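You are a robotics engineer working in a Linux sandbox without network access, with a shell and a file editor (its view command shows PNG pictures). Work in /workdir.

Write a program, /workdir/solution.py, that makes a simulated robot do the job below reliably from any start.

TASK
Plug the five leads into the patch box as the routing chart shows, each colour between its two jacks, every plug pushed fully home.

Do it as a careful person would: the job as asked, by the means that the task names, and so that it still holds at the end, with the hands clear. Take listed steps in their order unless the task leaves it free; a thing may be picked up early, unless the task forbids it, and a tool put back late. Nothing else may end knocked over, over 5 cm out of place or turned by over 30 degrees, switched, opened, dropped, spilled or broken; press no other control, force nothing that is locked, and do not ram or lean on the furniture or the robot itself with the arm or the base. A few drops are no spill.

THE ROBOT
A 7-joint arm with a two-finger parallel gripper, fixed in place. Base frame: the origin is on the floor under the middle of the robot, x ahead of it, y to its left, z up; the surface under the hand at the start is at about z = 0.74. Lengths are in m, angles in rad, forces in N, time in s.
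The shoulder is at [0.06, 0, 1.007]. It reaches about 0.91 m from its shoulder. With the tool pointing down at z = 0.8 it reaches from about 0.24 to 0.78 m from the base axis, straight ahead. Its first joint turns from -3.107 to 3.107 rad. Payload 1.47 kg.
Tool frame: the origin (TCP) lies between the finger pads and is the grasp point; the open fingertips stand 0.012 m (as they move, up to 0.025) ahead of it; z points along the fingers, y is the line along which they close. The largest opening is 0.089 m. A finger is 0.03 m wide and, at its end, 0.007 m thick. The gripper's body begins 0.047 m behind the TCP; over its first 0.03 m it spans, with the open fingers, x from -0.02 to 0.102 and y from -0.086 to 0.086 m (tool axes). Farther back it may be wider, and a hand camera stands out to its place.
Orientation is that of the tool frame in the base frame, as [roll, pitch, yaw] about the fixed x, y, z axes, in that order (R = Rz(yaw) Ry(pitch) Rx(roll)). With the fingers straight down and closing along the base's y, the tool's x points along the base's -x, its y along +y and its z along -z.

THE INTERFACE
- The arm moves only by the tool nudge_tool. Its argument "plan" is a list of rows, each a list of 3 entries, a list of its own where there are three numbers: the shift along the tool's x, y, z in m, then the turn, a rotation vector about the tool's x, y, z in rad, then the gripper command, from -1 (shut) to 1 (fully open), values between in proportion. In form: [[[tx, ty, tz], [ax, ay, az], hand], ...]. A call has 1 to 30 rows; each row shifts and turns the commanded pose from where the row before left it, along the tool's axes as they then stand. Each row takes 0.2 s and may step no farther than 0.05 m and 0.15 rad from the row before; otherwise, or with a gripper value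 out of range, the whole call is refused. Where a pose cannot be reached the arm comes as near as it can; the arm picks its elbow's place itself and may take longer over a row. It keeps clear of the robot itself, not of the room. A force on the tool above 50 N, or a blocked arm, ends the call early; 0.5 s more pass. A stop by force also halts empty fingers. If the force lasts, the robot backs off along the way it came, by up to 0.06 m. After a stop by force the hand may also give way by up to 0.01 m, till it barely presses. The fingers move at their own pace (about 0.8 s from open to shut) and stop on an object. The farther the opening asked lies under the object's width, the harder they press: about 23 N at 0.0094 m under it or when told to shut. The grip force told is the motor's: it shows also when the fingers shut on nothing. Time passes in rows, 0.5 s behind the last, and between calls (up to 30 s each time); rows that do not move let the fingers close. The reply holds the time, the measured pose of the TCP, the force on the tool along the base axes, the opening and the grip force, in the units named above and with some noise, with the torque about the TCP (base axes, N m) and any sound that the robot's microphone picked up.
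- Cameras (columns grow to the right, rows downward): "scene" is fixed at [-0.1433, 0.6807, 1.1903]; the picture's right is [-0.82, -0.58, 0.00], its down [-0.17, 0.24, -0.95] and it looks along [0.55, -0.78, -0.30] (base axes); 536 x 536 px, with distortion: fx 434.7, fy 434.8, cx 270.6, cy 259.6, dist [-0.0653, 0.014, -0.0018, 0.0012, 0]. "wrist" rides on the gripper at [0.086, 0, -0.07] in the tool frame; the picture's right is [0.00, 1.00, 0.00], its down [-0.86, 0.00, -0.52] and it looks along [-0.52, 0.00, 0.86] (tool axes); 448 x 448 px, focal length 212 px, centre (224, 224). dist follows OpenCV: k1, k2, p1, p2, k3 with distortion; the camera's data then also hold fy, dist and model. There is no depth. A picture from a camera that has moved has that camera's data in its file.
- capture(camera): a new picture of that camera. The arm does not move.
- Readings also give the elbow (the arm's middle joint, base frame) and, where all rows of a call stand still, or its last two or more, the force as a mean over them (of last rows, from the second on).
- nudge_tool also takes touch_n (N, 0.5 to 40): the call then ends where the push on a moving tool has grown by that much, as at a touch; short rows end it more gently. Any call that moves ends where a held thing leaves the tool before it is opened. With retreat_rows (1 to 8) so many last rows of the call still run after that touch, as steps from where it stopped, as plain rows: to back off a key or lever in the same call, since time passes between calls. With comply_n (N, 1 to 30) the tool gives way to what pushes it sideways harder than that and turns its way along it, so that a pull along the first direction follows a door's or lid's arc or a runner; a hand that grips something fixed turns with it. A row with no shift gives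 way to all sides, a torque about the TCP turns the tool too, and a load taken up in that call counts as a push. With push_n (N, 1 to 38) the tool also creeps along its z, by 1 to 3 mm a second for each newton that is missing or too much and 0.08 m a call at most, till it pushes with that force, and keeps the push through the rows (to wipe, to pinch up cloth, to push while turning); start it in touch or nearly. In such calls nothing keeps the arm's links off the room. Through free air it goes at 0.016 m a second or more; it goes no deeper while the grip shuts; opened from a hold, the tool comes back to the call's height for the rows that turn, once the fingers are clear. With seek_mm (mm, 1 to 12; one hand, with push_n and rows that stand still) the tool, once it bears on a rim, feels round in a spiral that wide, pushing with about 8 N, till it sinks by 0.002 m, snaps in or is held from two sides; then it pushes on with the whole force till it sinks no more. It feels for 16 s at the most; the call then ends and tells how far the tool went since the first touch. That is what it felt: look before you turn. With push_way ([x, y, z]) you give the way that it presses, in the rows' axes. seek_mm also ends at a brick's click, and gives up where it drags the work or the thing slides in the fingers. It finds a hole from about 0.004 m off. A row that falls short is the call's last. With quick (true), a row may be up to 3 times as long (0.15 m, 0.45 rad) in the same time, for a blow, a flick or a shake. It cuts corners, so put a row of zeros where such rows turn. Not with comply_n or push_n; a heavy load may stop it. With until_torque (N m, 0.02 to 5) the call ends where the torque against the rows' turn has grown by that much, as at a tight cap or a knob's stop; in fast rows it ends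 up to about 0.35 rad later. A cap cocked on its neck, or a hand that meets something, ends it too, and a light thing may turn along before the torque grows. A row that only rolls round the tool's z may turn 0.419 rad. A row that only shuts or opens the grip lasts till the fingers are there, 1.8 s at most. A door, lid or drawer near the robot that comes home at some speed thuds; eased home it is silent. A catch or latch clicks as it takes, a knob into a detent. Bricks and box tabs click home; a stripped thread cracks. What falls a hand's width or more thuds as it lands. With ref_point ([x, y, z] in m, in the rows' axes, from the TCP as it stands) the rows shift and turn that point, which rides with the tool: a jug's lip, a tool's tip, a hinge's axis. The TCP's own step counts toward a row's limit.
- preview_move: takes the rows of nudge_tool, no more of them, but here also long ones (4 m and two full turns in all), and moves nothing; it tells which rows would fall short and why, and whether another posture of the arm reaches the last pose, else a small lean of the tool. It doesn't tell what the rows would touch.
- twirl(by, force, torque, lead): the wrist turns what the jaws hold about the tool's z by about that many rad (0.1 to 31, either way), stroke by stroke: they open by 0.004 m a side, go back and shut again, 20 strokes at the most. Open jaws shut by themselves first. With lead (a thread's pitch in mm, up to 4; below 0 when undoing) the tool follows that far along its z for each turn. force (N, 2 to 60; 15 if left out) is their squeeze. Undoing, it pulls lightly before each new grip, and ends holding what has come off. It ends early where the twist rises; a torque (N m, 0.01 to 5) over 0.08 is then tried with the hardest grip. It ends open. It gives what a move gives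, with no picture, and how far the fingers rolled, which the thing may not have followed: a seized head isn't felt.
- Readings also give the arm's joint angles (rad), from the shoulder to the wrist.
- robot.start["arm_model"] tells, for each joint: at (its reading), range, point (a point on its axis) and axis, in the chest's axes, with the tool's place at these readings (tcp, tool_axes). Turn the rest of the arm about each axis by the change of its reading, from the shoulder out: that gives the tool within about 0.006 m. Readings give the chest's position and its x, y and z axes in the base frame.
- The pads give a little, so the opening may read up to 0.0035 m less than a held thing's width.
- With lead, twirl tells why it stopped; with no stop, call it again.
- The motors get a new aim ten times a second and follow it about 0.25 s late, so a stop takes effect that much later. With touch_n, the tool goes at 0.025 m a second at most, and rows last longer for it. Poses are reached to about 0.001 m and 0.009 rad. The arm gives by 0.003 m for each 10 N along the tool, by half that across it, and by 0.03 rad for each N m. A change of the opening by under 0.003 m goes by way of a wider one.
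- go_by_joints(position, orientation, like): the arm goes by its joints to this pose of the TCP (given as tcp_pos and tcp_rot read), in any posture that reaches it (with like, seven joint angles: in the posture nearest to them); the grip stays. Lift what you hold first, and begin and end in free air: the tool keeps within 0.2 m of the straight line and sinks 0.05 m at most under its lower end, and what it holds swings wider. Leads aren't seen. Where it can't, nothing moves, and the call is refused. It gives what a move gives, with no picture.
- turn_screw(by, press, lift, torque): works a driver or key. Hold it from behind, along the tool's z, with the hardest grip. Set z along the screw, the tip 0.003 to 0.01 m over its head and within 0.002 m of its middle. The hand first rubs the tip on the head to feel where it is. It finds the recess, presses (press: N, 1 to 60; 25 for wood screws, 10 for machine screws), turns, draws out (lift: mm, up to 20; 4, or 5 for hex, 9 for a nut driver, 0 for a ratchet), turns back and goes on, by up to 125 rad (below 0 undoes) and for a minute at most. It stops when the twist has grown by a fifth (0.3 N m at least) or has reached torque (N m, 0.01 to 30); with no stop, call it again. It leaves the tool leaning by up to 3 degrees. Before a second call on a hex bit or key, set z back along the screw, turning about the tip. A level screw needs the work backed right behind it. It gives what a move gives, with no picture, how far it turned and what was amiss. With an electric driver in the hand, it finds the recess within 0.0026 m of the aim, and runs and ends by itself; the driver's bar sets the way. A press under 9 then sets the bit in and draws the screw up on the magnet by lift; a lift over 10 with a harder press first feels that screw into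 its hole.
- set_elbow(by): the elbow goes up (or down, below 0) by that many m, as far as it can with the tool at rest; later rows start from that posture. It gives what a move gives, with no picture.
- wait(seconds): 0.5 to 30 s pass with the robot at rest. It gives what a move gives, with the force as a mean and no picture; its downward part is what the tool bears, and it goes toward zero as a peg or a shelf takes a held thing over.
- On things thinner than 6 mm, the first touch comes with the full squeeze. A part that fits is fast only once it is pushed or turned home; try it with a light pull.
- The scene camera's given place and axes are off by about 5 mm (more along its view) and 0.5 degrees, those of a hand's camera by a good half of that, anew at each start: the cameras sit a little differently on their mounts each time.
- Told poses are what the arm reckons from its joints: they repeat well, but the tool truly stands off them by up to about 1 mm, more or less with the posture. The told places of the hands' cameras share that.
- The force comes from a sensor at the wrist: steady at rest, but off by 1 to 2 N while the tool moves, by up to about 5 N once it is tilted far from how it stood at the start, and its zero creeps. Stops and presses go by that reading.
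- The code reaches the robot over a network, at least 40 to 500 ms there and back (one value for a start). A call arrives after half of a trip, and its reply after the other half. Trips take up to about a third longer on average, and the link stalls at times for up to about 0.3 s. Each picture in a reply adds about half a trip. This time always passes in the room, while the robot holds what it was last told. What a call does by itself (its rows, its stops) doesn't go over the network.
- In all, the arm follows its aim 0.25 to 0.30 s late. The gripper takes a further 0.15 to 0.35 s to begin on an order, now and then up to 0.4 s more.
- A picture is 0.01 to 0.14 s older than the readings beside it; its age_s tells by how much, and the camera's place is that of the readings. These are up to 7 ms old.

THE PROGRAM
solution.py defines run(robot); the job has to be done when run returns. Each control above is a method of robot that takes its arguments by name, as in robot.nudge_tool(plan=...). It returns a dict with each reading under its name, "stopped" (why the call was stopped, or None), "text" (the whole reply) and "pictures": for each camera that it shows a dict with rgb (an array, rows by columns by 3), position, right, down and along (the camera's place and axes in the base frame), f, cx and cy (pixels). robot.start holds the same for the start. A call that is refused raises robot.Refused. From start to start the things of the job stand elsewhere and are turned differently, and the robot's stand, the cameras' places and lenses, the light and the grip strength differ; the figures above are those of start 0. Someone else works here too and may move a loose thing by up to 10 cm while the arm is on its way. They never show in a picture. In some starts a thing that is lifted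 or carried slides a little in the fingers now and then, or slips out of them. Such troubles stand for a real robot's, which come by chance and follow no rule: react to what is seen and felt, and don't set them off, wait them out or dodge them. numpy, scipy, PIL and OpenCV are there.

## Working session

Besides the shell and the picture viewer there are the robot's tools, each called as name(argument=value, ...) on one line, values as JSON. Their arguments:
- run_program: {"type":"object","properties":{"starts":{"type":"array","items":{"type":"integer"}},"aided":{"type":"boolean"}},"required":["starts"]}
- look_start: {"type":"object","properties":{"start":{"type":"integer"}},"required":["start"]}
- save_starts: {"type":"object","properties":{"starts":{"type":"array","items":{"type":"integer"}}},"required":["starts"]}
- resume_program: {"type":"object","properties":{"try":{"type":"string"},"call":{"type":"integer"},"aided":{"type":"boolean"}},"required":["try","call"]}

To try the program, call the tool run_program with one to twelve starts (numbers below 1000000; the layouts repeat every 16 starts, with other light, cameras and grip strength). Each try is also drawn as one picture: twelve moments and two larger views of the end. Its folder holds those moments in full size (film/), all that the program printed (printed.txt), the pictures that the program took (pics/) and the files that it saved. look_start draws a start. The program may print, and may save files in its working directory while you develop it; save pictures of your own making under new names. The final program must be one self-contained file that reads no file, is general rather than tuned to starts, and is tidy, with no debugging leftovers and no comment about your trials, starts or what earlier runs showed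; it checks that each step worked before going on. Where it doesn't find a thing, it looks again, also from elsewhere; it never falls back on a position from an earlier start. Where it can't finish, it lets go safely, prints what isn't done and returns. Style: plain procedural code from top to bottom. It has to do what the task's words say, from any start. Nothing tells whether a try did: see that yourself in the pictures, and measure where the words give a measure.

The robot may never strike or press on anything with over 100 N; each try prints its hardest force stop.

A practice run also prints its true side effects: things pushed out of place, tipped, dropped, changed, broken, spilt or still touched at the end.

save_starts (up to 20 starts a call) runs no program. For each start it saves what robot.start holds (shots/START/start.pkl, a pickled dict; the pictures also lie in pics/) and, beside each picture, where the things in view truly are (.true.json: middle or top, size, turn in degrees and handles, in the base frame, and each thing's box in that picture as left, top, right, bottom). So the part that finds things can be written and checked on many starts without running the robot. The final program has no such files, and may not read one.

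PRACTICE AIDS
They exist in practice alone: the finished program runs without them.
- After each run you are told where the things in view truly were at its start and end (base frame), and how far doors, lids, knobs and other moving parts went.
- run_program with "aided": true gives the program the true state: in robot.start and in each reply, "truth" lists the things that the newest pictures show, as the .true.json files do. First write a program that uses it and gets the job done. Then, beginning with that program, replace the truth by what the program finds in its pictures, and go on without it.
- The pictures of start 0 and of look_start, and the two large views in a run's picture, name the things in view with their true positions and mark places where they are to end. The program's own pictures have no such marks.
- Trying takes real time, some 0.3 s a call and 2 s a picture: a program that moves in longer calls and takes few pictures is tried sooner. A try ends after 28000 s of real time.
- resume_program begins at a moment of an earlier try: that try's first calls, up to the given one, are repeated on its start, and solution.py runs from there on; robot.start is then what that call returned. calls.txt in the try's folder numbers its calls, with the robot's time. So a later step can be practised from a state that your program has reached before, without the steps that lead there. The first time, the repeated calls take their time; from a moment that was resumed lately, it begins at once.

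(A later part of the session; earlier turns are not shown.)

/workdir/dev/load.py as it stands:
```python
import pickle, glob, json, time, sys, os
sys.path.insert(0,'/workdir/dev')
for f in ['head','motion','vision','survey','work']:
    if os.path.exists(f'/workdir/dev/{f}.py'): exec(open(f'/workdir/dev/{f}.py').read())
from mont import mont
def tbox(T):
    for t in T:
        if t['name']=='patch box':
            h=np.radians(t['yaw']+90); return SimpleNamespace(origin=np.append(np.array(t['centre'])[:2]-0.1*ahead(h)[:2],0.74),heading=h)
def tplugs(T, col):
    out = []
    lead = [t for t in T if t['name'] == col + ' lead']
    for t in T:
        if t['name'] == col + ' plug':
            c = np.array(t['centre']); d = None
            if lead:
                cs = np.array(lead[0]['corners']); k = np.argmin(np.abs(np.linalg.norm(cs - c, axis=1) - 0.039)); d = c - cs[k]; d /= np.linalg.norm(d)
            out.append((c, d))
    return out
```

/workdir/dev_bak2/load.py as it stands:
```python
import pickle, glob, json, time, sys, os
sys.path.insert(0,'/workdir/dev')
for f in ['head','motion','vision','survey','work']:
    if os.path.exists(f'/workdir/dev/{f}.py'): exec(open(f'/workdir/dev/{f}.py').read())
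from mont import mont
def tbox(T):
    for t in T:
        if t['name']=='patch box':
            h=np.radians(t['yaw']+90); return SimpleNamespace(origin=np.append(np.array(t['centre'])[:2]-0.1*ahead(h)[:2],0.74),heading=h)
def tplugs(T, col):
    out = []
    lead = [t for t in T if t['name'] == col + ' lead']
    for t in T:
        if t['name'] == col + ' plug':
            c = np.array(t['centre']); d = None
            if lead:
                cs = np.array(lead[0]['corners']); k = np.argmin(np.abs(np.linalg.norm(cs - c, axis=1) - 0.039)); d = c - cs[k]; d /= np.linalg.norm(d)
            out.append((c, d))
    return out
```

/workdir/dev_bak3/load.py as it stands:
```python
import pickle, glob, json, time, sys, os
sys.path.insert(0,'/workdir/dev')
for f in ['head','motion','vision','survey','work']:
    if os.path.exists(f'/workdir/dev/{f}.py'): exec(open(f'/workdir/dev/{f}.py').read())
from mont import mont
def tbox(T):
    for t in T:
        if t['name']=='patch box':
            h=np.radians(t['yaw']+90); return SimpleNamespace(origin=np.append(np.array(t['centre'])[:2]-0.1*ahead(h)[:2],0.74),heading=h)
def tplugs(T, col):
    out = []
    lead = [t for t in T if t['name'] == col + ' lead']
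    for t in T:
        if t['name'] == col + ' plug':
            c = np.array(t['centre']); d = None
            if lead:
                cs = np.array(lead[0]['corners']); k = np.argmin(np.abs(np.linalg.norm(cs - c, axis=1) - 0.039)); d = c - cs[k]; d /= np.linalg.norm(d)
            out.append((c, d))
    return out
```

run_program(starts=[352,353,354,355,356,357,358,359])

```text
start 352: the program ran to its end; ended at 1048 s after 402 calls; force stops 0; side effects: none; picture: runs/029_start352/film.png
truly, at the start (base frame, m): blue lead middle [0.479, -0.317, 0.742]; blue plug middle [0.47, -0.171, 0.746], turned -6.0 degrees; blue plug middle [0.509, -0.179, 0.746], turned 174.0 degrees; orange lead middle [0.301, -0.177, 0.743]; orange plug middle [0.278, -0.046, 0.746], turned -158.0 degrees; orange plug middle [0.316, -0.033, 0.746], turned -148.0 degrees; green lead middle [0.586, -0.329, 0.745]; green plug middle [0.588, -0.188, 0.746], turned 177.0 degrees; green plug middle [0.633, -0.197, 0.746], turned 155.0 degrees; red lead middle [0.334, -0.296, 0.742]; red plug middle [0.322, -0.153, 0.747], turned -10.0 degrees; red plug middle [0.361, -0.155, 0.746], turned -157.0 degrees; yellow lead middle [0.41, -0.334, 0.742]; yellow plug middle [0.392, -0.191, 0.746], turned -169.0 degrees; yellow plug middle [0.432, -0.192, 0.746], turned -136.0 degrees
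truly, at the end (base frame, m): blue lead middle [0.324, 0.135, 0.781]; blue plug middle [0.391, 0.128, 0.766], turned -96.0 degrees; blue plug middle [0.476, 0.219, 0.818], turned -92.0 degrees; orange lead middle [0.33, 0.254, 0.769]; orange plug middle [0.396, 0.224, 0.766], turned -93.0 degrees; orange plug middle [0.473, 0.172, 0.818], turned -96.0 degrees; green lead middle [0.323, 0.125, 0.781]; green plug middle [0.385, 0.032, 0.766], turned 86.0 degrees; green plug middle [0.471, 0.124, 0.818], turned -93.0 degrees; red lead middle [0.318, 0.095, 0.776]; red plug middle [0.393, 0.176, 0.766], turned -95.0 degrees; red plug middle [0.468, 0.076, 0.818], turned -98.0 degrees; yellow lead middle [0.349, -0.055, 0.767]; yellow plug middle [0.383, -0.016, 0.766], turned -95.0 degrees; yellow plug middle [0.46, -0.068, 0.818], turned 87.0 degrees; patch box middle [0.499, 0.074, 0.792], turned -93.0 degrees
All five leads are plugged in.

start 353: the program ran to its end; ended at 1005 s after 414 calls; force stops 0; side effects: none; picture: runs/029_start353/film.png
truly, at the start (base frame, m): blue lead middle [0.592, -0.313, 0.742]; blue plug middle [0.572, -0.171, 0.746], turned -10.0 degrees; blue plug middle [0.612, -0.171, 0.746], turned -5.0 degrees; orange lead middle [0.312, -0.335, 0.742]; orange plug middle [0.328, -0.193, 0.746], turned 170.0 degrees; orange plug middle [0.366, -0.203, 0.746], turned -166.0 degrees; green lead middle [0.693, -0.29, 0.742]; green plug middle [0.69, -0.147, 0.746], turned -14.0 degrees; red lead middle [0.395, -0.335, 0.742]; red plug middle [0.417, -0.194, 0.746], turned -23.0 degrees; red plug middle [0.455, -0.205, 0.746], turned -171.0 degrees; yellow lead middle [0.525, -0.3, 0.742]; yellow plug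 middle [0.502, -0.159, 0.746], turned -174.0 degrees; yellow plug middle [0.542, -0.158, 0.746], turned -143.0 degrees; patch box middle [0.588, 0.154, 0.792], turned -83.0 degrees
truly, at the end (base frame, m): blue lead middle [0.389, 0.258, 0.779]; blue plug middle [0.539, 0.293, 0.818], turned 99.0 degrees; blue plug middle [0.472, 0.188, 0.766], turned 105.0 degrees; orange lead middle [0.384, 0.216, 0.766]; orange plug middle [0.459, 0.283, 0.766], turned -100.0 degrees; orange plug middle [0.545, 0.246, 0.818], turned -87.0 degrees; green lead middle [0.425, 0.086, 0.773]; green plug middle [0.484, 0.093, 0.766], turned 104.0 degrees; green plug middle [0.551, 0.198, 0.818], turned 98.0 degrees; red lead middle [0.409, 0.137, 0.774]; red plug middle [0.466, 0.235, 0.766], turned -86.0 degrees; red plug middle [0.557, 0.151, 0.818], turned 105.0 degrees; yellow lead middle [0.41, -0.017, 0.771]; yellow plug middle [0.49, 0.045, 0.766], turned -84.0 degrees; yellow plug middle [0.576, 0.008, 0.818], turned -82.0 degrees; patch box middle [0.588, 0.154, 0.792], turned -83.0 degrees
All five leads are plugged in.

start 354: the program ran to its end; ended at 919 s after 426 calls; force stops 0; side effects: none; picture: runs/029_start354/film.png
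truly, at the start (base frame, m): blue lead middle [0.545, -0.397, 0.742]; blue plug middle [0.524, -0.258, 0.746], turned -1.0 degrees; blue plug middle [0.564, -0.256, 0.746], turned 0.0 degrees; orange lead middle [0.311, -0.297, 0.742]; orange plug middle [0.296, -0.155, 0.746], turned -177.0 degrees; orange plug middle [0.336, -0.156, 0.746], turned -147.0 degrees; green lead middle [0.672, -0.374, 0.742]; green plug middle [0.681, -0.231, 0.746], turned -19.0 degrees; green plug middle [0.72, -0.239, 0.746], turned 177.0 degrees; red lead middle [0.396, -0.373, 0.742]; red plug middle [0.374, -0.231, 0.746], turned -5.0 degrees; red plug middle [0.414, -0.23, 0.746], turned -153.0 degrees; yellow lead middle [0.483, -0.395, 0.742]; yellow plug middle [0.45, -0.255, 0.746], turned -166.0 degrees; yellow plug middle [0.49, -0.251, 0.746], turned -118.0 degrees; patch box middle [0.538, 0.041, 0.792], turned -83.0 degrees
truly, at the end (base frame, m): blue lead middle [0.34, 0.157, 0.775]; blue plug middle [0.489, 0.18, 0.818], turned -91.0 degrees; blue plug middle [0.421, 0.074, 0.766], turned -89.0 degrees; orange lead middle [0.331, 0.163, 0.773]; orange plug middle [0.495, 0.132, 0.818], turned 97.0 degrees; orange plug middle [0.409, 0.17, 0.766], turned -83.0 degrees; green lead middle [0.35, 0.049, 0.775]; green plug middle [0.434, -0.021, 0.766], turned -83.0 degrees; green plug middle [0.501, 0.085, 0.818], turned -82.0 degrees; red lead middle [0.354, 0.028, 0.771]; red plug middle [0.415, 0.122, 0.766], turned -87.0 degrees; red plug middle [0.507, 0.037, 0.818], turned -91.0 degrees; yellow lead middle [0.363, -0.136, 0.769]; yellow plug middle [0.44, -0.068, 0.766], turned 165.0 degrees; yellow plug middle [0.525, -0.106, 0.818], turned -81.0 degrees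; patch box middle [0.538, 0.041, 0.792], turned -83.0 degrees
All five leads are plugged in.

start 355: the program ran to its end; ended at 1156 s after 449 calls; force stops 0; side effects: none; picture: runs/029_start355/film.png
truly, at the start (base frame, m): blue lead middle [0.503, -0.251, 0.742]; blue plug middle [0.474, -0.11, 0.746], turned -5.0 degrees; blue plug middle [0.514, -0.107, 0.746], turned -3.0 degrees; orange lead middle [0.236, -0.296, 0.742]; orange plug middle [0.235, -0.152, 0.746], turned 174.0 degrees; orange plug middle [0.275, -0.158, 0.746], turned -25.0 degrees; green lead middle [0.64, -0.279, 0.742]; green plug middle [0.589, -0.145, 0.746], turned 6.0 degrees; green plug middle [0.628, -0.136, 0.746], turned -158.0 degrees; red lead middle [0.25, -0.184, 0.747]; red plug middle [0.265, -0.047, 0.746], turned 178.0 degrees; red plug middle [0.308, -0.053, 0.746], turned 154.0 degrees; yellow lead middle [0.394, -0.248, 0.742]; yellow plug middle [0.393, -0.105, 0.746], turned 177.0 degrees; yellow plug middle [0.433, -0.11, 0.746], turned -152.0 degrees
truly, at the end (base frame, m): blue lead middle [0.324, 0.206, 0.77]; blue plug middle [0.369, 0.207, 0.766], turned -107.0 degrees; blue plug middle [0.461, 0.292, 0.818], turned -99.0 degrees; orange lead middle [0.307, 0.235, 0.767]; orange plug middle [0.455, 0.244, 0.818], turned 83.0 degrees; orange plug middle [0.381, 0.302, 0.766], turned -101.0 degrees; green lead middle [0.31, 0.209, 0.787]; green plug middle [0.357, 0.111, 0.766], turned -99.0 degrees; green plug middle [0.449, 0.196, 0.818], turned -98.0 degrees; red lead middle [0.338, 0.253, 0.776]; red plug middle [0.375, 0.254, 0.766], turned 80.0 degrees; red plug middle [0.443, 0.149, 0.818], turned -97.0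 degrees; yellow lead middle [0.328, 0.064, 0.789]; yellow plug middle [0.351, 0.064, 0.766], turned -102.0 degrees; yellow plug middle [0.425, 0.006, 0.818], turned 83.0 degrees; patch box middle [0.474, 0.145, 0.792], turned -97.0 degrees
All five leads are plugged in.

start 356: the program ran to its end; ended at 1006 s after 407 calls; force stops 0; side effects: none; picture: runs/029_start356/film.png
truly, at the start (base frame, m): blue lead middle [0.475, -0.242, 0.742]; blue plug middle [0.473, -0.098, 0.746], turned -16.0 degrees; blue plug middle [0.513, -0.104, 0.746], turned -14.0 degrees; orange lead middle [0.223, -0.15, 0.742]; orange plug middle [0.245, -0.008, 0.746], turned 168.0 degrees; orange plug middle [0.284, -0.02, 0.746], turned -162.0 degrees; green lead middle [0.563, -0.305, 0.742]; green plug middle [0.552, -0.165, 0.746], turned -11.0 degrees; green plug middle [0.592, -0.17, 0.746], turned 176.0 degrees; red lead middle [0.342, -0.261, 0.742]; red plug middle [0.315, -0.12, 0.746], turned -8.0 degrees; red plug middle [0.355, -0.118, 0.746], turned -151.0 degrees; yellow lead middle [0.399, -0.252, 0.742]; yellow plug middle [0.389, -0.109, 0.746], turned -179.0 degrees; yellow plug middle [0.429, -0.112, 0.746], turned -169.0 degrees; patch box middle [0.499, 0.182, 0.792], turned -91.0 degrees
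truly, at the end (base frame, m): blue lead middle [0.31, 0.276, 0.775]; blue plug middle [0.389, 0.232, 0.766], turned 105.0 degrees; blue plug middle [0.471, 0.326, 0.818], turned -91.0 degrees; orange lead middle [0.325, 0.256, 0.766]; orange plug middle [0.47, 0.278, 0.818], turned 94.0 degrees; orange plug middle [0.391, 0.328, 0.766], turned -92.0 degrees; green lead middle [0.302, 0.221, 0.782]; green plug middle [0.387, 0.136, 0.766], turned -93.0 degrees; green plug middle [0.469, 0.23, 0.818], turned -93.0 degrees; red lead middle [0.32, 0.19, 0.773]; red plug middle [0.39, 0.28, 0.766], turned -96.0 degrees; red plug middle [0.468, 0.182, 0.818], turned -116.0 degrees; yellow lead middle [0.343, 0.052, 0.77]; yellow plug middle [0.386, 0.088, 0.766], turned -92.0 degrees; yellow plug middle [0.465, 0.038, 0.818], turned 89.0 degrees; patch box middle [0.499, 0.182, 0.792], turned -91.0 degrees
All five leads are plugged in.

start 357: the program ran to its end; ended at 940 s after 418 calls; force stops 0; side effects: none; picture: runs/029_start357/film.png
truly, at the start (base frame, m): blue lead middle [0.531, -0.371, 0.742]; blue plug middle [0.519, -0.228, 0.746], turned -13.0 degrees; blue plug middle [0.559, -0.23, 0.746], turned -12.0 degrees; orange lead middle [0.301, -0.294, 0.742]; orange plug middle [0.275, -0.153, 0.746], turned -173.0 degrees; orange plug middle [0.315, -0.151, 0.746], turned -143.0 degrees; green lead middle [0.762, -0.339, 0.742]; green plug middle [0.709, -0.206, 0.746], turned 7.0 degrees; green plug middle [0.747, -0.197, 0.746], turned -157.0 degrees; red lead middle [0.369, -0.346, 0.742]; red plug middle [0.356, -0.203, 0.746], turned -10.0 degrees; red plug middle [0.396, -0.205, 0.746], turned -154.0 degrees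; yellow lead middle [0.461, -0.405, 0.743]; yellow plug middle [0.441, -0.265, 0.746], turned 174.0 degrees; yellow plug middle [0.481, -0.271, 0.746], turned 178.0 degrees; patch box middle [0.488, 0.055, 0.792], turned -79.0 degrees
truly, at the end (base frame, m): blue lead middle [0.281, 0.151, 0.773]; blue plug middle [0.37, 0.08, 0.766], turned -80.0 degrees; blue plug middle [0.43, 0.19, 0.818], turned -80.0 degrees; orange lead middle [0.299, 0.2, 0.764]; orange plug middle [0.351, 0.174, 0.766], turned -81.0 degrees; orange plug middle [0.439, 0.143, 0.818], turned -75.0 degrees; green lead middle [0.303, 0.06, 0.77]; green plug middle [0.389, -0.014, 0.766], turned -83.0 degrees; green plug middle [0.449, 0.096, 0.818], turned -79.0 degrees; red lead middle [0.304, 0.112, 0.773]; red plug middle [0.361, 0.127, 0.766], turned -79.0 degrees; red plug middle [0.458, 0.049, 0.818], turned 37.0 degrees; yellow lead middle [0.327, -0.12, 0.775]; yellow plug middle [0.398, -0.061, 0.766], turned -80.0 degrees; yellow plug middle [0.486, -0.093, 0.818], turned -80.0 degrees; patch box middle [0.488, 0.055, 0.792], turned -79.0 degrees
All five leads are plugged in.

start 358: the program ran to its end; ended at 956 s after 427 calls; force stops 0; side effects: none; picture: runs/029_start358/film.png
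truly, at the start (base frame, m): blue lead middle [0.558, -0.281, 0.742]; blue plug middle [0.524, -0.141, 0.746], turned -3.0 degrees; blue plug middle [0.563, -0.137, 0.746], turned 0.0 degrees; orange lead middle [0.344, -0.191, 0.744]; orange plug middle [0.282, -0.065, 0.746], turned -153.0 degrees; orange plug middle [0.319, -0.048, 0.746], turned -153.0 degrees; green lead middle [0.646, -0.29, 0.742]; green plug middle [0.652, -0.147, 0.746], turned -17.0 degrees; green plug middle [0.691, -0.154, 0.746], turned 179.0 degrees; red lead middle [0.389, -0.278, 0.742]; red plug middle [0.372, -0.135, 0.746], turned -8.0 degrees; red plug middle [0.412, -0.136, 0.746], turned -140.0 degrees; yellow lead middle [0.459, -0.275, 0.742]; yellow plug middle [0.442, -0.133, 0.746], turned -172.0 degrees; yellow plug middle [0.482, -0.134, 0.746], turned -139.0 degrees
truly, at the end (base frame, m): blue lead middle [0.32, 0.243, 0.772]; blue plug middle [0.404, 0.171, 0.766], turned -89.0 degrees; blue plug middle [0.475, 0.273, 0.818], turned -86.0 degrees; orange lead middle [0.33, 0.289, 0.768]; orange plug middle [0.48, 0.226, 0.818], turned 96.0 degrees; orange plug middle [0.395, 0.266, 0.766], turned 99.0 degrees; green lead middle [0.372, 0.068, 0.785]; green plug middle [0.413, 0.075, 0.766], turned -102.0 degrees; green plug middle [0.484, 0.178, 0.818], turned -84.0 degrees; red lead middle [0.327, 0.14, 0.773]; red plug middle [0.4, 0.218, 0.766], turned -87.0 degrees; red plug middle [0.488, 0.13, 0.818], turned 97.0 degrees; yellow lead middle [0.333, -0.021, 0.779]; yellow plug middle [0.417, 0.027, 0.766], turned -86.0 degrees; yellow plug middle [0.501, -0.013, 0.818], turned -85.0 degrees; patch box middle [0.519, 0.133, 0.792], turned -85.0 degrees
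All five leads are plugged in.

start 359: the program ran to its end; ended at 939 s after 410 calls; force stops 0; side effects: none; picture: runs/029_start359/film.png
truly, at the start (base frame, m): blue lead middle [0.502, -0.392, 0.742]; blue plug middle [0.472, -0.251, 0.746], turned -5.0 degrees; blue plug middle [0.512, -0.249, 0.746], turned -15.0 degrees; orange lead middle [0.258, -0.342, 0.742]; orange plug middle [0.242, -0.2, 0.746], turned -177.0 degrees; orange plug middle [0.282, -0.201, 0.746], turned -146.0 degrees; green lead middle [0.599, -0.305, 0.742]; green plug middle [0.604, -0.162, 0.746], turned -17.0 degrees; green plug middle [0.643, -0.169, 0.746], turned 179.0 degrees; red lead middle [0.337, -0.377, 0.742]; red plug middle [0.321, -0.235, 0.746], turned -8.0 degrees; red plug middle [0.361, -0.236, 0.746], turned -156.0 degrees; yellow lead middle [0.41, -0.374, 0.742]; yellow plug middle [0.398, -0.231, 0.746], turned -178.0 degrees; yellow plug middle [0.438, -0.233, 0.746], turned -148.0 degrees; patch box middle [0.445, 0.072, 0.792], turned -81.0 degrees
truly, at the end (base frame, m): blue lead middle [0.25, 0.108, 0.776]; blue plug middle [0.328, 0.101, 0.766], turned 129.0 degrees; blue plug middle [0.392, 0.209, 0.818], turned -80.0 degrees; orange lead middle [0.264, 0.222, 0.768]; orange plug middle [0.399, 0.161, 0.818], turned 99.0 degrees; orange plug middle [0.313, 0.196, 0.766], turned 128.0 degrees; green lead middle [0.287, -0.001, 0.781]; green plug middle [0.343, 0.007, 0.766], turned 108.0 degrees; green plug middle [0.407, 0.114, 0.818], turned -81.0 degrees; red lead middle [0.274, 0.149, 0.776]; red plug middle [0.32, 0.149, 0.766], turned -82.0 degrees; red plug middle [0.414, 0.067, 0.818], turned -78.0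 degrees; yellow lead middle [0.273, -0.106, 0.769]; yellow plug middle [0.351, -0.041, 0.766], turned -88.0 degrees; yellow plug middle [0.438, -0.075, 0.818], turned -82.0 degrees; patch box middle [0.445, 0.072, 0.792], turned -81.0 degrees
All five leads are plugged in.
```

run_program(starts=[360,361,362,363,364,365,366,367])

```text
start 360: the program ran to its end; ended at 1070 s after 433 calls; force stops 0; side effects: none; picture: runs/030_start360/film.png
truly, at the start (base frame, m): blue lead middle [0.495, -0.472, 0.742]; blue plug middle [0.472, -0.33, 0.746], turned -7.0 degrees; blue plug middle [0.512, -0.329, 0.746], turned -4.0 degrees; orange lead middle [0.22, -0.48, 0.742]; orange plug middle [0.216, -0.337, 0.746], turned 179.0 degrees; orange plug middle [0.255, -0.341, 0.746], turned -151.0 degrees; green lead middle [0.62, -0.435, 0.742]; green plug middle [0.643, -0.293, 0.746], turned -24.0 degrees; green plug middle [0.681, -0.305, 0.746], turned 172.0 degrees; red lead middle [0.339, -0.498, 0.742]; red plug middle [0.317, -0.357, 0.746], turned -5.0 degrees; red plug middle [0.357, -0.358, 0.746], turned -174.0 degrees; yellow lead middle [0.418, -0.463, 0.742]; yellow plug middle [0.398, -0.321, 0.746], turned -175.0 degrees; yellow plug middle [0.438, -0.321, 0.746], turned -80.0 degrees; patch box middle [0.434, -0.059, 0.792], turned -113.0 degrees
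truly, at the end (base frame, m): blue lead middle [0.356, 0.046, 0.796]; blue plug middle [0.35, 0.029, 0.766], turned -115.0 degrees; blue plug middle [0.462, 0.085, 0.818], turned 67.0 degrees; orange lead middle [0.3, 0.068, 0.778]; orange plug middle [0.387, 0.117, 0.766], turned -115.0 degrees; orange plug middle [0.443, 0.041, 0.818], turned 135.0 degrees; green lead middle [0.271, 0.055, 0.783]; green plug middle [0.313, -0.06, 0.766], turned -114.0 degrees; green plug middle [0.424, -0.003, 0.818], turned -112.0 degrees; red lead middle [0.268, 0.022, 0.772]; red plug middle [0.369, 0.073, 0.766], turned -115.0 degrees; red plug middle [0.405, -0.047, 0.818], turned 70.0 degrees; yellow lead middle [0.233, -0.141, 0.77]; yellow plug middle [0.294, -0.104, 0.766], turned -116.0 degrees; yellow plug middle [0.348, -0.179, 0.818], turned -113.0 degrees; patch box middle [0.434, -0.059, 0.792], turned -113.0 degrees
All five leads are plugged in.

start 361: the program ran to its end; ended at 948 s after 414 calls; force stops 0; side effects: none; picture: runs/030_start361/film.png
truly, at the start (base frame, m): blue lead middle [0.483, -0.322, 0.742]; blue plug middle [0.469, -0.179, 0.746], turned -10.0 degrees; blue plug middle [0.509, -0.181, 0.746], turned -8.0 degrees; orange lead middle [0.259, -0.191, 0.744]; orange plug middle [0.229, -0.052, 0.746], turned -176.0 degrees; orange plug middle [0.269, -0.051, 0.746], turned -111.0 degrees; green lead middle [0.552, -0.344, 0.742]; green plug middle [0.556, -0.201, 0.746], turned -17.0 degrees; green plug middle [0.596, -0.207, 0.746], turned -180.0 degrees; red lead middle [0.25, -0.302, 0.742]; red plug middle [0.236, -0.159, 0.746], turned -13.0 degrees; red plug middle [0.276, -0.161, 0.747], turned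 -179.0 degrees; yellow lead middle [0.383, -0.308, 0.742]; yellow plug middle [0.348, -0.169, 0.746], turned -169.0 degrees; yellow plug middle [0.388, -0.165, 0.746], turned -139.0 degrees
truly, at the end (base frame, m): blue lead middle [0.307, 0.191, 0.772]; blue plug middle [0.362, 0.177, 0.766], turned -105.0 degrees; blue plug middle [0.461, 0.252, 0.818], turned -103.0 degrees; orange lead middle [0.295, 0.235, 0.761]; orange plug middle [0.451, 0.205, 0.818], turned 78.0 degrees; orange plug middle [0.384, 0.27, 0.766], turned -113.0 degrees; green lead middle [0.283, 0.098, 0.783]; green plug middle [0.34, 0.083, 0.766], turned -108.0 degrees; green plug middle [0.439, 0.159, 0.818], turned -103.0 degrees; red lead middle [0.336, 0.246, 0.773]; red plug middle [0.373, 0.224, 0.766], turned -104.0 degrees; red plug middle [0.429, 0.112, 0.818], turned -104.0 degrees; yellow lead middle [0.309, 0.043, 0.792]; yellow plug middle [0.329, 0.037, 0.766], turned -102.0 degrees; yellow plug middle [0.396, -0.028, 0.818], turned 77.0 degrees; patch box middle [0.459, 0.105, 0.792], turned -103.0 degrees
All five leads are plugged in.

start 362: the program ran to its end; ended at 961 s after 409 calls; force stops 0; side effects: none; picture: runs/030_start362/film.png
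truly, at the start (base frame, m): blue lead middle [0.576, -0.324, 0.742]; blue plug middle [0.572, -0.18, 0.746], turned -15.0 degrees; blue plug middle [0.612, -0.185, 0.746], turned -12.0 degrees; orange lead middle [0.403, -0.195, 0.744]; orange plug middle [0.348, -0.075, 0.746], turned -143.0 degrees; orange plug middle [0.381, -0.053, 0.746], turned -143.0 degrees; green lead middle [0.75, -0.296, 0.742]; green plug middle [0.684, -0.169, 0.746], turned 13.0 degrees; green plug middle [0.721, -0.155, 0.746], turned -152.0 degrees; red lead middle [0.441, -0.313, 0.742]; red plug middle [0.427, -0.17, 0.746], turned -5.0 degrees; red plug middle [0.467, -0.172, 0.746], turned -148.0 degrees; yellow lead middle [0.518, -0.313, 0.742]; yellow plug middle [0.498, -0.171, 0.746], turned -175.0 degrees; yellow plug middle [0.538, -0.171, 0.746], turned -80.0 degrees; patch box middle [0.586, 0.124, 0.792], turned -86.0 degrees
truly, at the end (base frame, m): blue lead middle [0.408, 0.167, 0.771]; blue plug middle [0.544, 0.265, 0.818], turned 93.0 degrees; blue plug middle [0.472, 0.164, 0.766], turned -86.0 degrees; orange lead middle [0.393, 0.277, 0.768]; orange plug middle [0.465, 0.26, 0.766], turned 51.0 degrees; orange plug middle [0.548, 0.218, 0.818], turned 151.0 degrees; green lead middle [0.418, 0.066, 0.777]; green plug middle [0.478, 0.068, 0.766], turned -86.0 degrees; green plug middle [0.551, 0.17, 0.818], turned 94.0 degrees; red lead middle [0.384, 0.144, 0.776]; red plug middle [0.468, 0.212, 0.766], turned -87.0 degrees; red plug middle [0.555, 0.122, 0.818], turned -86.0 degrees; yellow lead middle [0.397, -0.027, 0.778]; yellow plug middle [0.482, 0.02, 0.766], turned -86.0 degrees; yellow plug middle [0.565, -0.022, 0.818], turned -86.0 degrees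; patch box middle [0.586, 0.124, 0.792], turned -86.0 degrees
All five leads are plugged in.

start 363: the program ran to its end; ended at 1093 s after 459 calls; force stops 0; side effects: none; picture: runs/030_start363/film.png
truly, at the start (base frame, m): blue lead middle [0.594, -0.309, 0.743]; blue plug middle [0.556, -0.179, 0.746], turned -180.0 degrees; blue plug middle [0.616, -0.156, 0.747], turned 20.0 degrees; orange lead middle [0.349, -0.33, 0.742]; orange plug middle [0.327, -0.188, 0.746], turned -167.0 degrees; orange plug middle [0.367, -0.188, 0.746], turned -134.0 degrees; green lead middle [0.631, -0.22, 0.743]; red lead middle [0.279, -0.177, 0.734]; red plug middle [0.33, -0.044, 0.746], turned 149.0 degrees; red plug middle [0.364, -0.064, 0.746], turned 149.0 degrees; yellow lead middle [0.462, -0.271, 0.742]; yellow plug middle [0.425, -0.132, 0.746], turned -168.0 degrees; yellow plug middle [0.465, -0.128, 0.746], turned -138.0 degrees; patch box middle [0.534, 0.115, 0.792], turned -91.0 degrees
truly, at the end (base frame, m): blue lead middle [0.365, 0.172, 0.772]; blue plug middle [0.424, 0.165, 0.766], turned -97.0 degrees; blue plug middle [0.507, 0.259, 0.818], turned -90.0 degrees; orange lead middle [0.353, 0.193, 0.764]; orange plug middle [0.505, 0.211, 0.818], turned 84.0 degrees; orange plug middle [0.427, 0.261, 0.766], turned -96.0 degrees; green lead middle [0.365, 0.071, 0.775]; green plug middle [0.504, 0.164, 0.818], turned 88.0 degrees; green plug middle [0.422, 0.07, 0.766], turned 89.0 degrees; red lead middle [0.357, 0.201, 0.768]; red plug middle [0.503, 0.116, 0.818], turned 89.0 degrees; red plug middle [0.426, 0.213, 0.766], turned 89.0 degrees; yellow lead middle [0.336, -0.035, 0.765]; yellow plug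 middle [0.421, 0.022, 0.766], turned -94.0 degrees; yellow plug middle [0.5, -0.028, 0.818], turned -92.0 degrees; patch box middle [0.534, 0.115, 0.792], turned -91.0 degrees
All five leads are plugged in.

start 364: the program ran to its end; ended at 978 s after 405 calls; force stops 0; side effects: none; picture: runs/030_start364/film.png
truly, at the start (base frame, m): blue lead middle [0.542, -0.288, 0.742]; blue plug middle [0.52, -0.146, 0.746], turned -7.0 degrees; blue plug middle [0.56, -0.146, 0.746], turned -5.0 degrees; orange lead middle [0.291, -0.214, 0.742]; orange plug middle [0.28, -0.071, 0.746], turned -178.0 degrees; orange plug middle [0.32, -0.074, 0.746], turned -148.0 degrees; green lead middle [0.723, -0.28, 0.742]; green plug middle [0.662, -0.15, 0.746], turned 10.0 degrees; green plug middle [0.7, -0.138, 0.746], turned -154.0 degrees; red lead middle [0.393, -0.248, 0.742]; red plug middle [0.369, -0.106, 0.746], turned -6.0 degrees; red plug middle [0.409, -0.105, 0.746], turned -150.0 degrees; yellow lead middle [0.462, -0.242, 0.742]; yellow plug middle [0.442, -0.1, 0.746], turned -176.0 degrees; yellow plug middle [0.483, -0.1, 0.746], turned -145.0 degrees; patch box middle [0.507, 0.18, 0.792], turned -78.0 degrees
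truly, at the end (base frame, m): blue lead middle [0.291, 0.268, 0.767]; blue plug middle [0.389, 0.204, 0.766], turned -77.0 degrees; blue plug middle [0.447, 0.314, 0.818], turned -77.0 degrees; orange lead middle [0.331, 0.21, 0.771]; orange plug middle [0.369, 0.298, 0.766], turned 104.0 degrees; orange plug middle [0.457, 0.267, 0.818], turned -78.0 degrees; green lead middle [0.348, 0.1, 0.785]; green plug middle [0.409, 0.11, 0.766], turned -80.0 degrees; green plug middle [0.467, 0.22, 0.818], turned -78.0 degrees; red lead middle [0.311, 0.154, 0.766]; red plug middle [0.379, 0.251, 0.766], turned 105.0 degrees; red plug middle [0.477, 0.173, 0.818], turned -86.0 degrees; yellow lead middle [0.373, 0.01, 0.775]; yellow plug middle [0.419, 0.063, 0.766], turned -78.0 degrees; yellow plug middle [0.507, 0.033, 0.818], turned -79.0 degrees; patch box middle [0.507, 0.18, 0.792], turned -78.0 degrees
All five leads are plugged in.

start 365: the program ran to its end; ended at 1029 s after 413 calls; force stops 0; side effects: none; picture: runs/030_start365/film.png
truly, at the start (base frame, m): blue lead middle [0.491, -0.403, 0.742]; blue plug middle [0.471, -0.261, 0.746], turned -8.0 degrees; blue plug middle [0.511, -0.261, 0.746], turned -6.0 degrees; orange lead middle [0.292, -0.431, 0.744]; orange plug middle [0.222, -0.304, 0.746], turned -157.0 degrees; orange plug middle [0.258, -0.294, 0.746], turned -164.0 degrees; green lead middle [0.736, -0.388, 0.742]; green plug middle [0.648, -0.275, 0.746], turned 23.0 degrees; green plug middle [0.683, -0.255, 0.746], turned -141.0 degrees; red lead middle [0.301, -0.37, 0.747]; red plug middle [0.309, -0.232, 0.746], turned 178.0 degrees; red plug middle [0.345, -0.234, 0.746], turned 161.0 degrees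; yellow lead middle [0.418, -0.413, 0.742]; yellow plug middle [0.398, -0.271, 0.746], turned -175.0 degrees; yellow plug middle [0.438, -0.271, 0.746], turned -80.0 degrees; patch box middle [0.436, 0.032, 0.792], turned -90.0 degrees
truly, at the end (base frame, m): blue lead middle [0.269, 0.081, 0.771]; blue plug middle [0.405, 0.176, 0.818], turned 89.0 degrees; blue plug middle [0.325, 0.08, 0.766], turned -84.0 degrees; orange lead middle [0.27, 0.095, 0.768]; orange plug middle [0.325, 0.176, 0.766], turned 91.0 degrees; orange plug middle [0.405, 0.128, 0.818], turned -93.0 degrees; green lead middle [0.297, -0.023, 0.784]; green plug middle [0.325, -0.016, 0.766], turned -91.0 degrees; green plug middle [0.405, 0.08, 0.818], turned 90.0 degrees; red lead middle [0.287, 0.14, 0.773]; red plug middle [0.405, 0.032, 0.818], turned -92.0 degrees; red plug middle [0.325, 0.128, 0.766], turned 88.0 degrees; yellow lead middle [0.237, -0.108, 0.774]; yellow plug middle [0.325, -0.064, 0.766], turned 99.0 degrees; yellow plug middle [0.405, -0.112, 0.818], turned -90.0 degrees; patch box middle [0.436, 0.032, 0.792], turned -90.0 degrees
All five leads are plugged in.

start 366: the program ran to its end; ended at 2966 s after 1315 calls; force stops 0; side effects: none; picture: runs/030_start366/film.png
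truly, at the start (base frame, m): blue lead middle [0.592, -0.281, 0.743]; blue plug middle [0.57, -0.139, 0.746], turned -177.0 degrees; blue plug middle [0.611, -0.139, 0.746], turned -173.0 degrees; orange lead middle [0.335, -0.256, 0.742]; orange plug middle [0.345, -0.113, 0.746], turned 173.0 degrees; orange plug middle [0.384, -0.122, 0.746], turned -157.0 degrees; green lead middle [0.647, -0.276, 0.744]; green plug middle [0.661, -0.134, 0.746], turned 173.0 degrees; green plug middle [0.698, -0.142, 0.746], turned 164.0 degrees; red lead middle [0.444, -0.263, 0.742]; red plug middle [0.424, -0.121, 0.746], turned -6.0 degrees; red plug middle [0.464, -0.121, 0.746], turned -144.0 degrees; yellow lead middle [0.518, -0.263, 0.742]; yellow plug middle [0.498, -0.121, 0.746], turned -175.0 degrees; yellow plug middle [0.538, -0.121, 0.746], turned -80.0 degrees; patch box middle [0.534, 0.171, 0.792], turned -85.0 degrees
truly, at the end (base frame, m): blue lead middle [0.364, 0.337, 0.797]; blue plug middle [0.452, 0.295, 0.818], turned 100.0 degrees; blue plug middle [0.336, 0.439, 0.747], turned 33.0 degrees; orange lead middle [0.323, 0.199, 0.763]; orange plug middle [0.469, 0.249, 0.818], turned 99.0 degrees; orange plug middle [0.381, 0.281, 0.766], turned 102.0 degrees; green lead middle [0.388, 0.197, 0.821]; green plug middle [0.478, 0.202, 0.818], turned 101.0 degrees; green plug middle [0.418, 0.093, 0.766], turned -80.0 degrees; red lead middle [0.4, 0.243, 0.815]; red plug middle [0.39, 0.234, 0.766], turned 122.0 degrees; red plug middle [0.487, 0.155, 0.818], turned -80.0 degrees; yellow lead middle [0.376, 0.07, 0.791]; yellow plug middle [0.515, 0.014, 0.818], turned -79.0 degrees; yellow plug middle [0.428, 0.045, 0.766], turned 107.0 degrees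; patch box middle [0.518, 0.161, 0.792], turned -79.0 degrees
Not done: the orange plug is not home in upper jack 2; the green plug is not home in upper jack 3; the blue plug is not home in lower jack 3; the blue plug is not home in upper jack 1

start 367: the program ran to its end; ended at 934 s after 393 calls; force stops 0; side effects: none; picture: runs/030_start367/film.png
truly, at the start (base frame, m): blue lead middle [0.507, -0.293, 0.742]; blue plug middle [0.472, -0.153, 0.746], turned -2.0 degrees; blue plug middle [0.512, -0.149, 0.746], turned 1.0 degrees; orange lead middle [0.252, -0.23, 0.742]; orange plug middle [0.233, -0.088, 0.746], turned -176.0 degrees; orange plug middle [0.274, -0.089, 0.746], turned -145.0 degrees; green lead middle [0.602, -0.32, 0.742]; green plug middle [0.629, -0.179, 0.746], turned -26.0 degrees; green plug middle [0.667, -0.191, 0.746], turned 171.0 degrees; red lead middle [0.346, -0.319, 0.742]; red plug middle [0.31, -0.18, 0.746], turned 1.0 degrees; red plug middle [0.35, -0.176, 0.746], turned -147.0 degrees; yellow lead middle [0.426, -0.3, 0.742]; yellow plug middle [0.391, -0.161, 0.746], turned -169.0 degrees; yellow plug middle [0.431, -0.157, 0.746], turned -138.0 degrees
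truly, at the end (base frame, m): blue lead middle [0.275, 0.195, 0.773]; blue plug middle [0.367, 0.14, 0.766], turned 104.0 degrees; blue plug middle [0.424, 0.251, 0.818], turned -78.0 degrees; orange lead middle [0.271, 0.22, 0.779]; orange plug middle [0.434, 0.205, 0.818], turned 103.0 degrees; orange plug middle [0.346, 0.234, 0.766], turned 103.0 degrees; green lead middle [0.318, 0.043, 0.776]; green plug middle [0.388, 0.047, 0.766], turned 110.0 degrees; green plug middle [0.445, 0.158, 0.818], turned -77.0 degrees; red lead middle [0.299, 0.179, 0.773]; red plug middle [0.356, 0.187, 0.766], turned 104.0 degrees; red plug middle [0.456, 0.111, 0.818], turned -71.0 degrees; yellow lead middle [0.326, -0.069, 0.771]; yellow plug middle [0.399, 0.0, 0.766], turned -78.0 degrees; yellow plug middle [0.488, -0.029, 0.818], turned -73.0 degrees; patch box middle [0.486, 0.118, 0.792], turned -77.0 degrees
All five leads are plugged in.
```

```bash
cd /workdir; ls runs/029_start352 runs/029_start352/film | head -40; cat dev/final.py
```

```text
runs/029_start352:
calls.txt
film
film.png
log.pkl
out.txt
pics
printed.txt
solution.py

runs/029_start352/film:
00_0s.png
01_34s.png
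02_66s.png
03_136s.png
04_171s.png
05_252s.png
06_315s.png
07_461s.png
08_572s.png
09_784s.png
10_922s.png
11_1048s.png
exec(open('/workdir/dev/load.py').read())
for pat in sys.argv[1:]:
  for run in sorted(glob.glob('/workdir/runs/'+pat+'*')):
    L,job=pickle.load(open(run+'/log.pkl','rb'))
    P=[e for e in L if e['kind']=='pic' and e['truth']]
    tb=[tbox(e['truth']) for e in P if tbox(e['truth'])]; first,tb=tb[0],tb[-1]
    out=[]
    for c,jacks in job.routing.items():
        for j in jacks:
            want=from_frame(tb,jack_local(j)-[0.0105,0,0]); best=None
            for e in P[::-1][:14]:
                cand=[np.array(t['centre']) for t in e['truth'] if t['name']==c+' plug' and np.linalg.norm(np.array(t['centre'])-want)<0.03]
                if cand: best=cand[0]; break
            out.append('%s%d %s'%(c[0],j[0],'??' if best is None else '%.1f'%(-1e3*(to_frame(tb,best)[0]-to_frame(tb,want)[0]))))
    print(run[-12:],'box moved %.1f mm'%(1e3*np.linalg.norm(tb.origin-first.origin)),' '.join(out))
```

View /workdir/runs/030_start366/film.png

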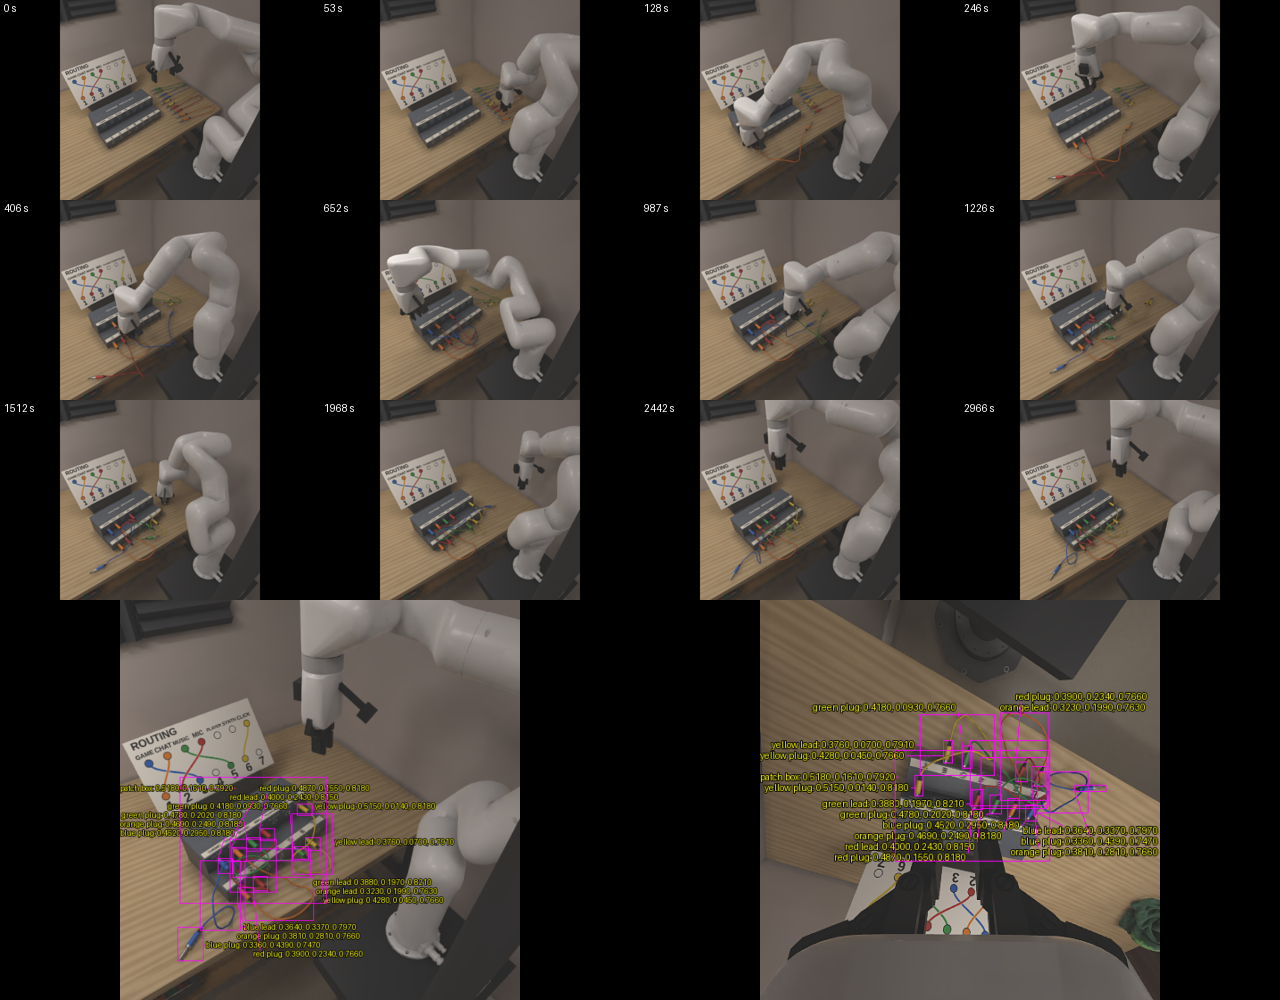

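```bash
cd /workdir && ls -la runs/030_start366 | head; ls runs/030_start366/pics | wc -l; head -c 1500 runs/030_start366/calls.txt; echo; cat runs/030_start366/printed.txt; cat dev/brief.py dev/pics.py dev/mk.sh; cat dev/load.py
```

```text
total 179104
drwxr-xr-x   4 agent agent      4096 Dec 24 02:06 .
drwxr-xr-x 117 agent agent      4096 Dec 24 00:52 ..
-rw-r--r--   1 agent agent     30440 Jan  1  1970 calls.txt
drwxr-xr-x   2 agent agent      4096 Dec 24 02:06 film
-rw-r--r--   1 agent agent    998353 Jan  1  1970 film.png
-rw-r--r--   1 agent agent 182203767 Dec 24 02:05 log.pkl
-rw-r--r--   1 agent agent     44145 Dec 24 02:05 out.txt
drwxr-xr-x   2 agent agent     24576 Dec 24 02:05 pics
-rw-r--r--   1 agent agent       184 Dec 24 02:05 printed.txt
604
1 1.7 s nudge_tool
2 7.5 s go_by_joints
3 9.7 s nudge_tool
4 9.7 s capture
5 12.7 s nudge_tool
6 12.8 s capture
7 15.2 s nudge_tool
8 17.0 s nudge_tool
9 20.6 s nudge_tool
10 21.3 s nudge_tool
11 22.1 s nudge_tool
12 23.4 s nudge_tool
13 25.4 s nudge_tool
14 25.4 s capture
15 26.9 s nudge_tool
16 26.9 s capture
17 28.3 s nudge_tool
18 28.4 s capture
19 31.0 s nudge_tool
20 32.2 s nudge_tool
21 32.2 s capture
22 35.5 s nudge_tool
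23 36.6 s nudge_tool
24 36.6 s capture
25 39.0 s nudge_tool
26 39.1 s capture
27 41.8 s nudge_tool
28 43.0 s nudge_tool
29 43.1 s capture
30 47.1 s nudge_tool
31 47.1 s capture
32 51.1 s nudge_tool
33 51.1 s capture
34 53.0 s nudge_tool
35 53.0 s capture
36 54.5 s nudge_tool
37 57.7 s nudge_tool
38 58.9 s nudge_tool
39 58.9 s capture
40 64.7 s nudge_tool
41 79.7 s nudge_tool
42 83.2 s nudge_tool
43 85.2 s nudge_tool
44 86.9 s nudge_tool
45 93.3 s nudge_tool
46 95.9 s nudge_tool
47 97.0 s nudge_tool
48 113.1 s nudge_tool
49 114.2 s nudge_tool
50 114.3 s capture
51 115.8 s nudge_tool
52 119.7 s nudge_tool
53 121.1 s nudge_tool
54 121.2 s capture
55 125.4 s nudge_tool
56 127.6 s nudge_tool
57 128.8 s nudge_tool
58 129.7 s nudge_tool
59 130.5 s nudge_tool
60 131.6 s nudge_tool
61 132.8 s nudge_tool
62 133.9 s nudge_tool
63 135.1 s nudge_tool
64 135.1 s capture
65 141.8 s nudge_tool
66 145.1 s nudge_tool
67 145.2 s capture
68 148.7 s nudge_tool
69 149.9 s nudge_tool
70 149.9 s capture
71 151.6 s nudge_tool
72 151.6 s capture
73 153.1 s nudge_tool
74 156.3 
Not done: the orange plug is not home in upper jack 2; the green plug is not home in upper jack 3; the blue plug is not home in lower jack 3; the blue plug is not home in upper jack 1
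import sys,re,glob
quiet=len(sys.argv)>2
for d in sorted(glob.glob('/workdir/runs/'+sys.argv[1]+'*')):
    out=[]; line=''; nseek=0
    for l in open(d+'/out.txt'):
        l=l.rstrip(); m=re.match(r'\s*(\d+)s c(\d+) p(\d+) (\S+) (.*)',l)
        if not m: line+='\n  !! '+l[:200]; continue
        t,c,p,k,rest=m.groups()
        g=lambda n:(re.search(n+r'=(\[[^\]]*\]|\([^)]*\)|\S+)',rest) or [0,''])[1]
        mm=lambda n:'%.1f'%(1e3*float(g(n))) if g(n)!='None' else 'NONE'
        if k=='step': out.append(line); line='%ss c%s p%s %s'%(t,c,p,rest[6:-1].replace(' ',''))
        elif k=='stock':
            if float(g('score'))<0.62: line+=' LOWSTOCK'+g('score')
        elif k=='lowered':
            if float(g('above'))>0.002: line+=' LOW'+mm('above')
        elif k=='table': line+=' table '+g('z')
        elif k=='choose':
            if g('effort')!='0': line+=' EFFORT'+g('effort')
        elif k=='take': line+=' take%.2f'%float(g('flat_score'))
        elif k=='grip':
            if abs(float(g('above')))>0.001 or not 0.012<float(g('width'))<0.0135: line+=' GRIP a%s w%s'%(mm('above'),mm('width'))
        elif k=='spot': line+=' spot%s r%s%s'%(str([round(x,2) for x in eval(g('local'))]).replace(' ',''),g('room')[:5],' TW' if g('twisted')=='True' else '')
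        elif k=='boxcheck': line+=' box%s+%s'%(g('agreeing'),g('plugs'))
        elif k=='inhand':
            line+=(' HAND' if abs(float(g('slid')))>0.004 or abs(float(g('tilt')))>4 else ' h')+'%.0f/%.0f'%(1e3*float(g('slid')),float(g('tilt')))
        elif k in('push1','seek'): line+=' %s %s'%(k,mm('short')); nseek+=k=='seek'
        elif k=='push2': line+=' p2(%s s%s %.0fN)'%(mm('short'),g('snaps'),float(g('force')))
        elif k=='seated': line+=' seat'+mm('gap')
        elif k=='STOP' and 'it sank' in rest: pass
        else: line+='\n      c%s p%s %s %s'%(c,p,k,rest[:150])
    out.append(line)
    print('==',d.split('/')[-1],'end %ss c%s p%s seeks %d'%(t,c,p,nseek),open(d+'/printed.txt').read().strip()[:150].replace('\n',' | '))
    for o in out:
        if not quiet or re.search(r'[A-Z]{4}|!!|sound',o): print(o)
exec(open('/workdir/dev/load.py').read())
L,job=pickle.load(open(f'/workdir/runs/{sys.argv[1]}/log.pkl','rb'))
cols=int(sys.argv[2]); scale=float(sys.argv[3]); ns=[int(a) for a in sys.argv[4:]]
P={e['n']:e for e in L if e['kind']=='pic'}
ims=[]
for n in ns:
    im=np.ascontiguousarray(P[n]['pic']['rgb'][:340,:,::-1]); im=np.clip(im*(170/np.percentile(im,97)),0,255).astype(np.uint8)
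    cv2.putText(im,'%d %s'%(n,P[n]['by']),(3,14),0,0.45,(255,255,255),1); ims.append(im)
mont(ims,'/workdir/v/p.png',cols,scale)
#!/bin/bash
cd /workdir; cat dev/head.py dev/motion.py dev/vision.py dev/survey.py dev/work.py dev/tail.py > solution.py; python3 -m py_compile solution.py && echo built
import pickle, glob, json, time, sys, os
sys.path.insert(0,'/workdir/dev')
for f in ['head','motion','vision','survey','work']:
    if os.path.exists(f'/workdir/dev/{f}.py'): exec(open(f'/workdir/dev/{f}.py').read())
from mont import mont
def tbox(T):
    for t in T:
        if t['name']=='patch box':
            h=np.radians(t['yaw']+90); return SimpleNamespace(origin=np.append(np.array(t['centre'])[:2]-0.1*ahead(h)[:2],0.74),heading=h)
def tplugs(T, col):
    out = []
    lead = [t for t in T if t['name'] == col + ' lead']
    for t in T:
        if t['name'] == col + ' plug':
            c = np.array(t['centre']); d = None
            if lead:
                cs = np.array(lead[0]['corners']); k = np.argmin(np.abs(np.linalg.norm(cs - c, axis=1) - 0.039)); d = c - cs[k]; d /= np.linalg.norm(d)
            out.append((c, d))
    return out
```

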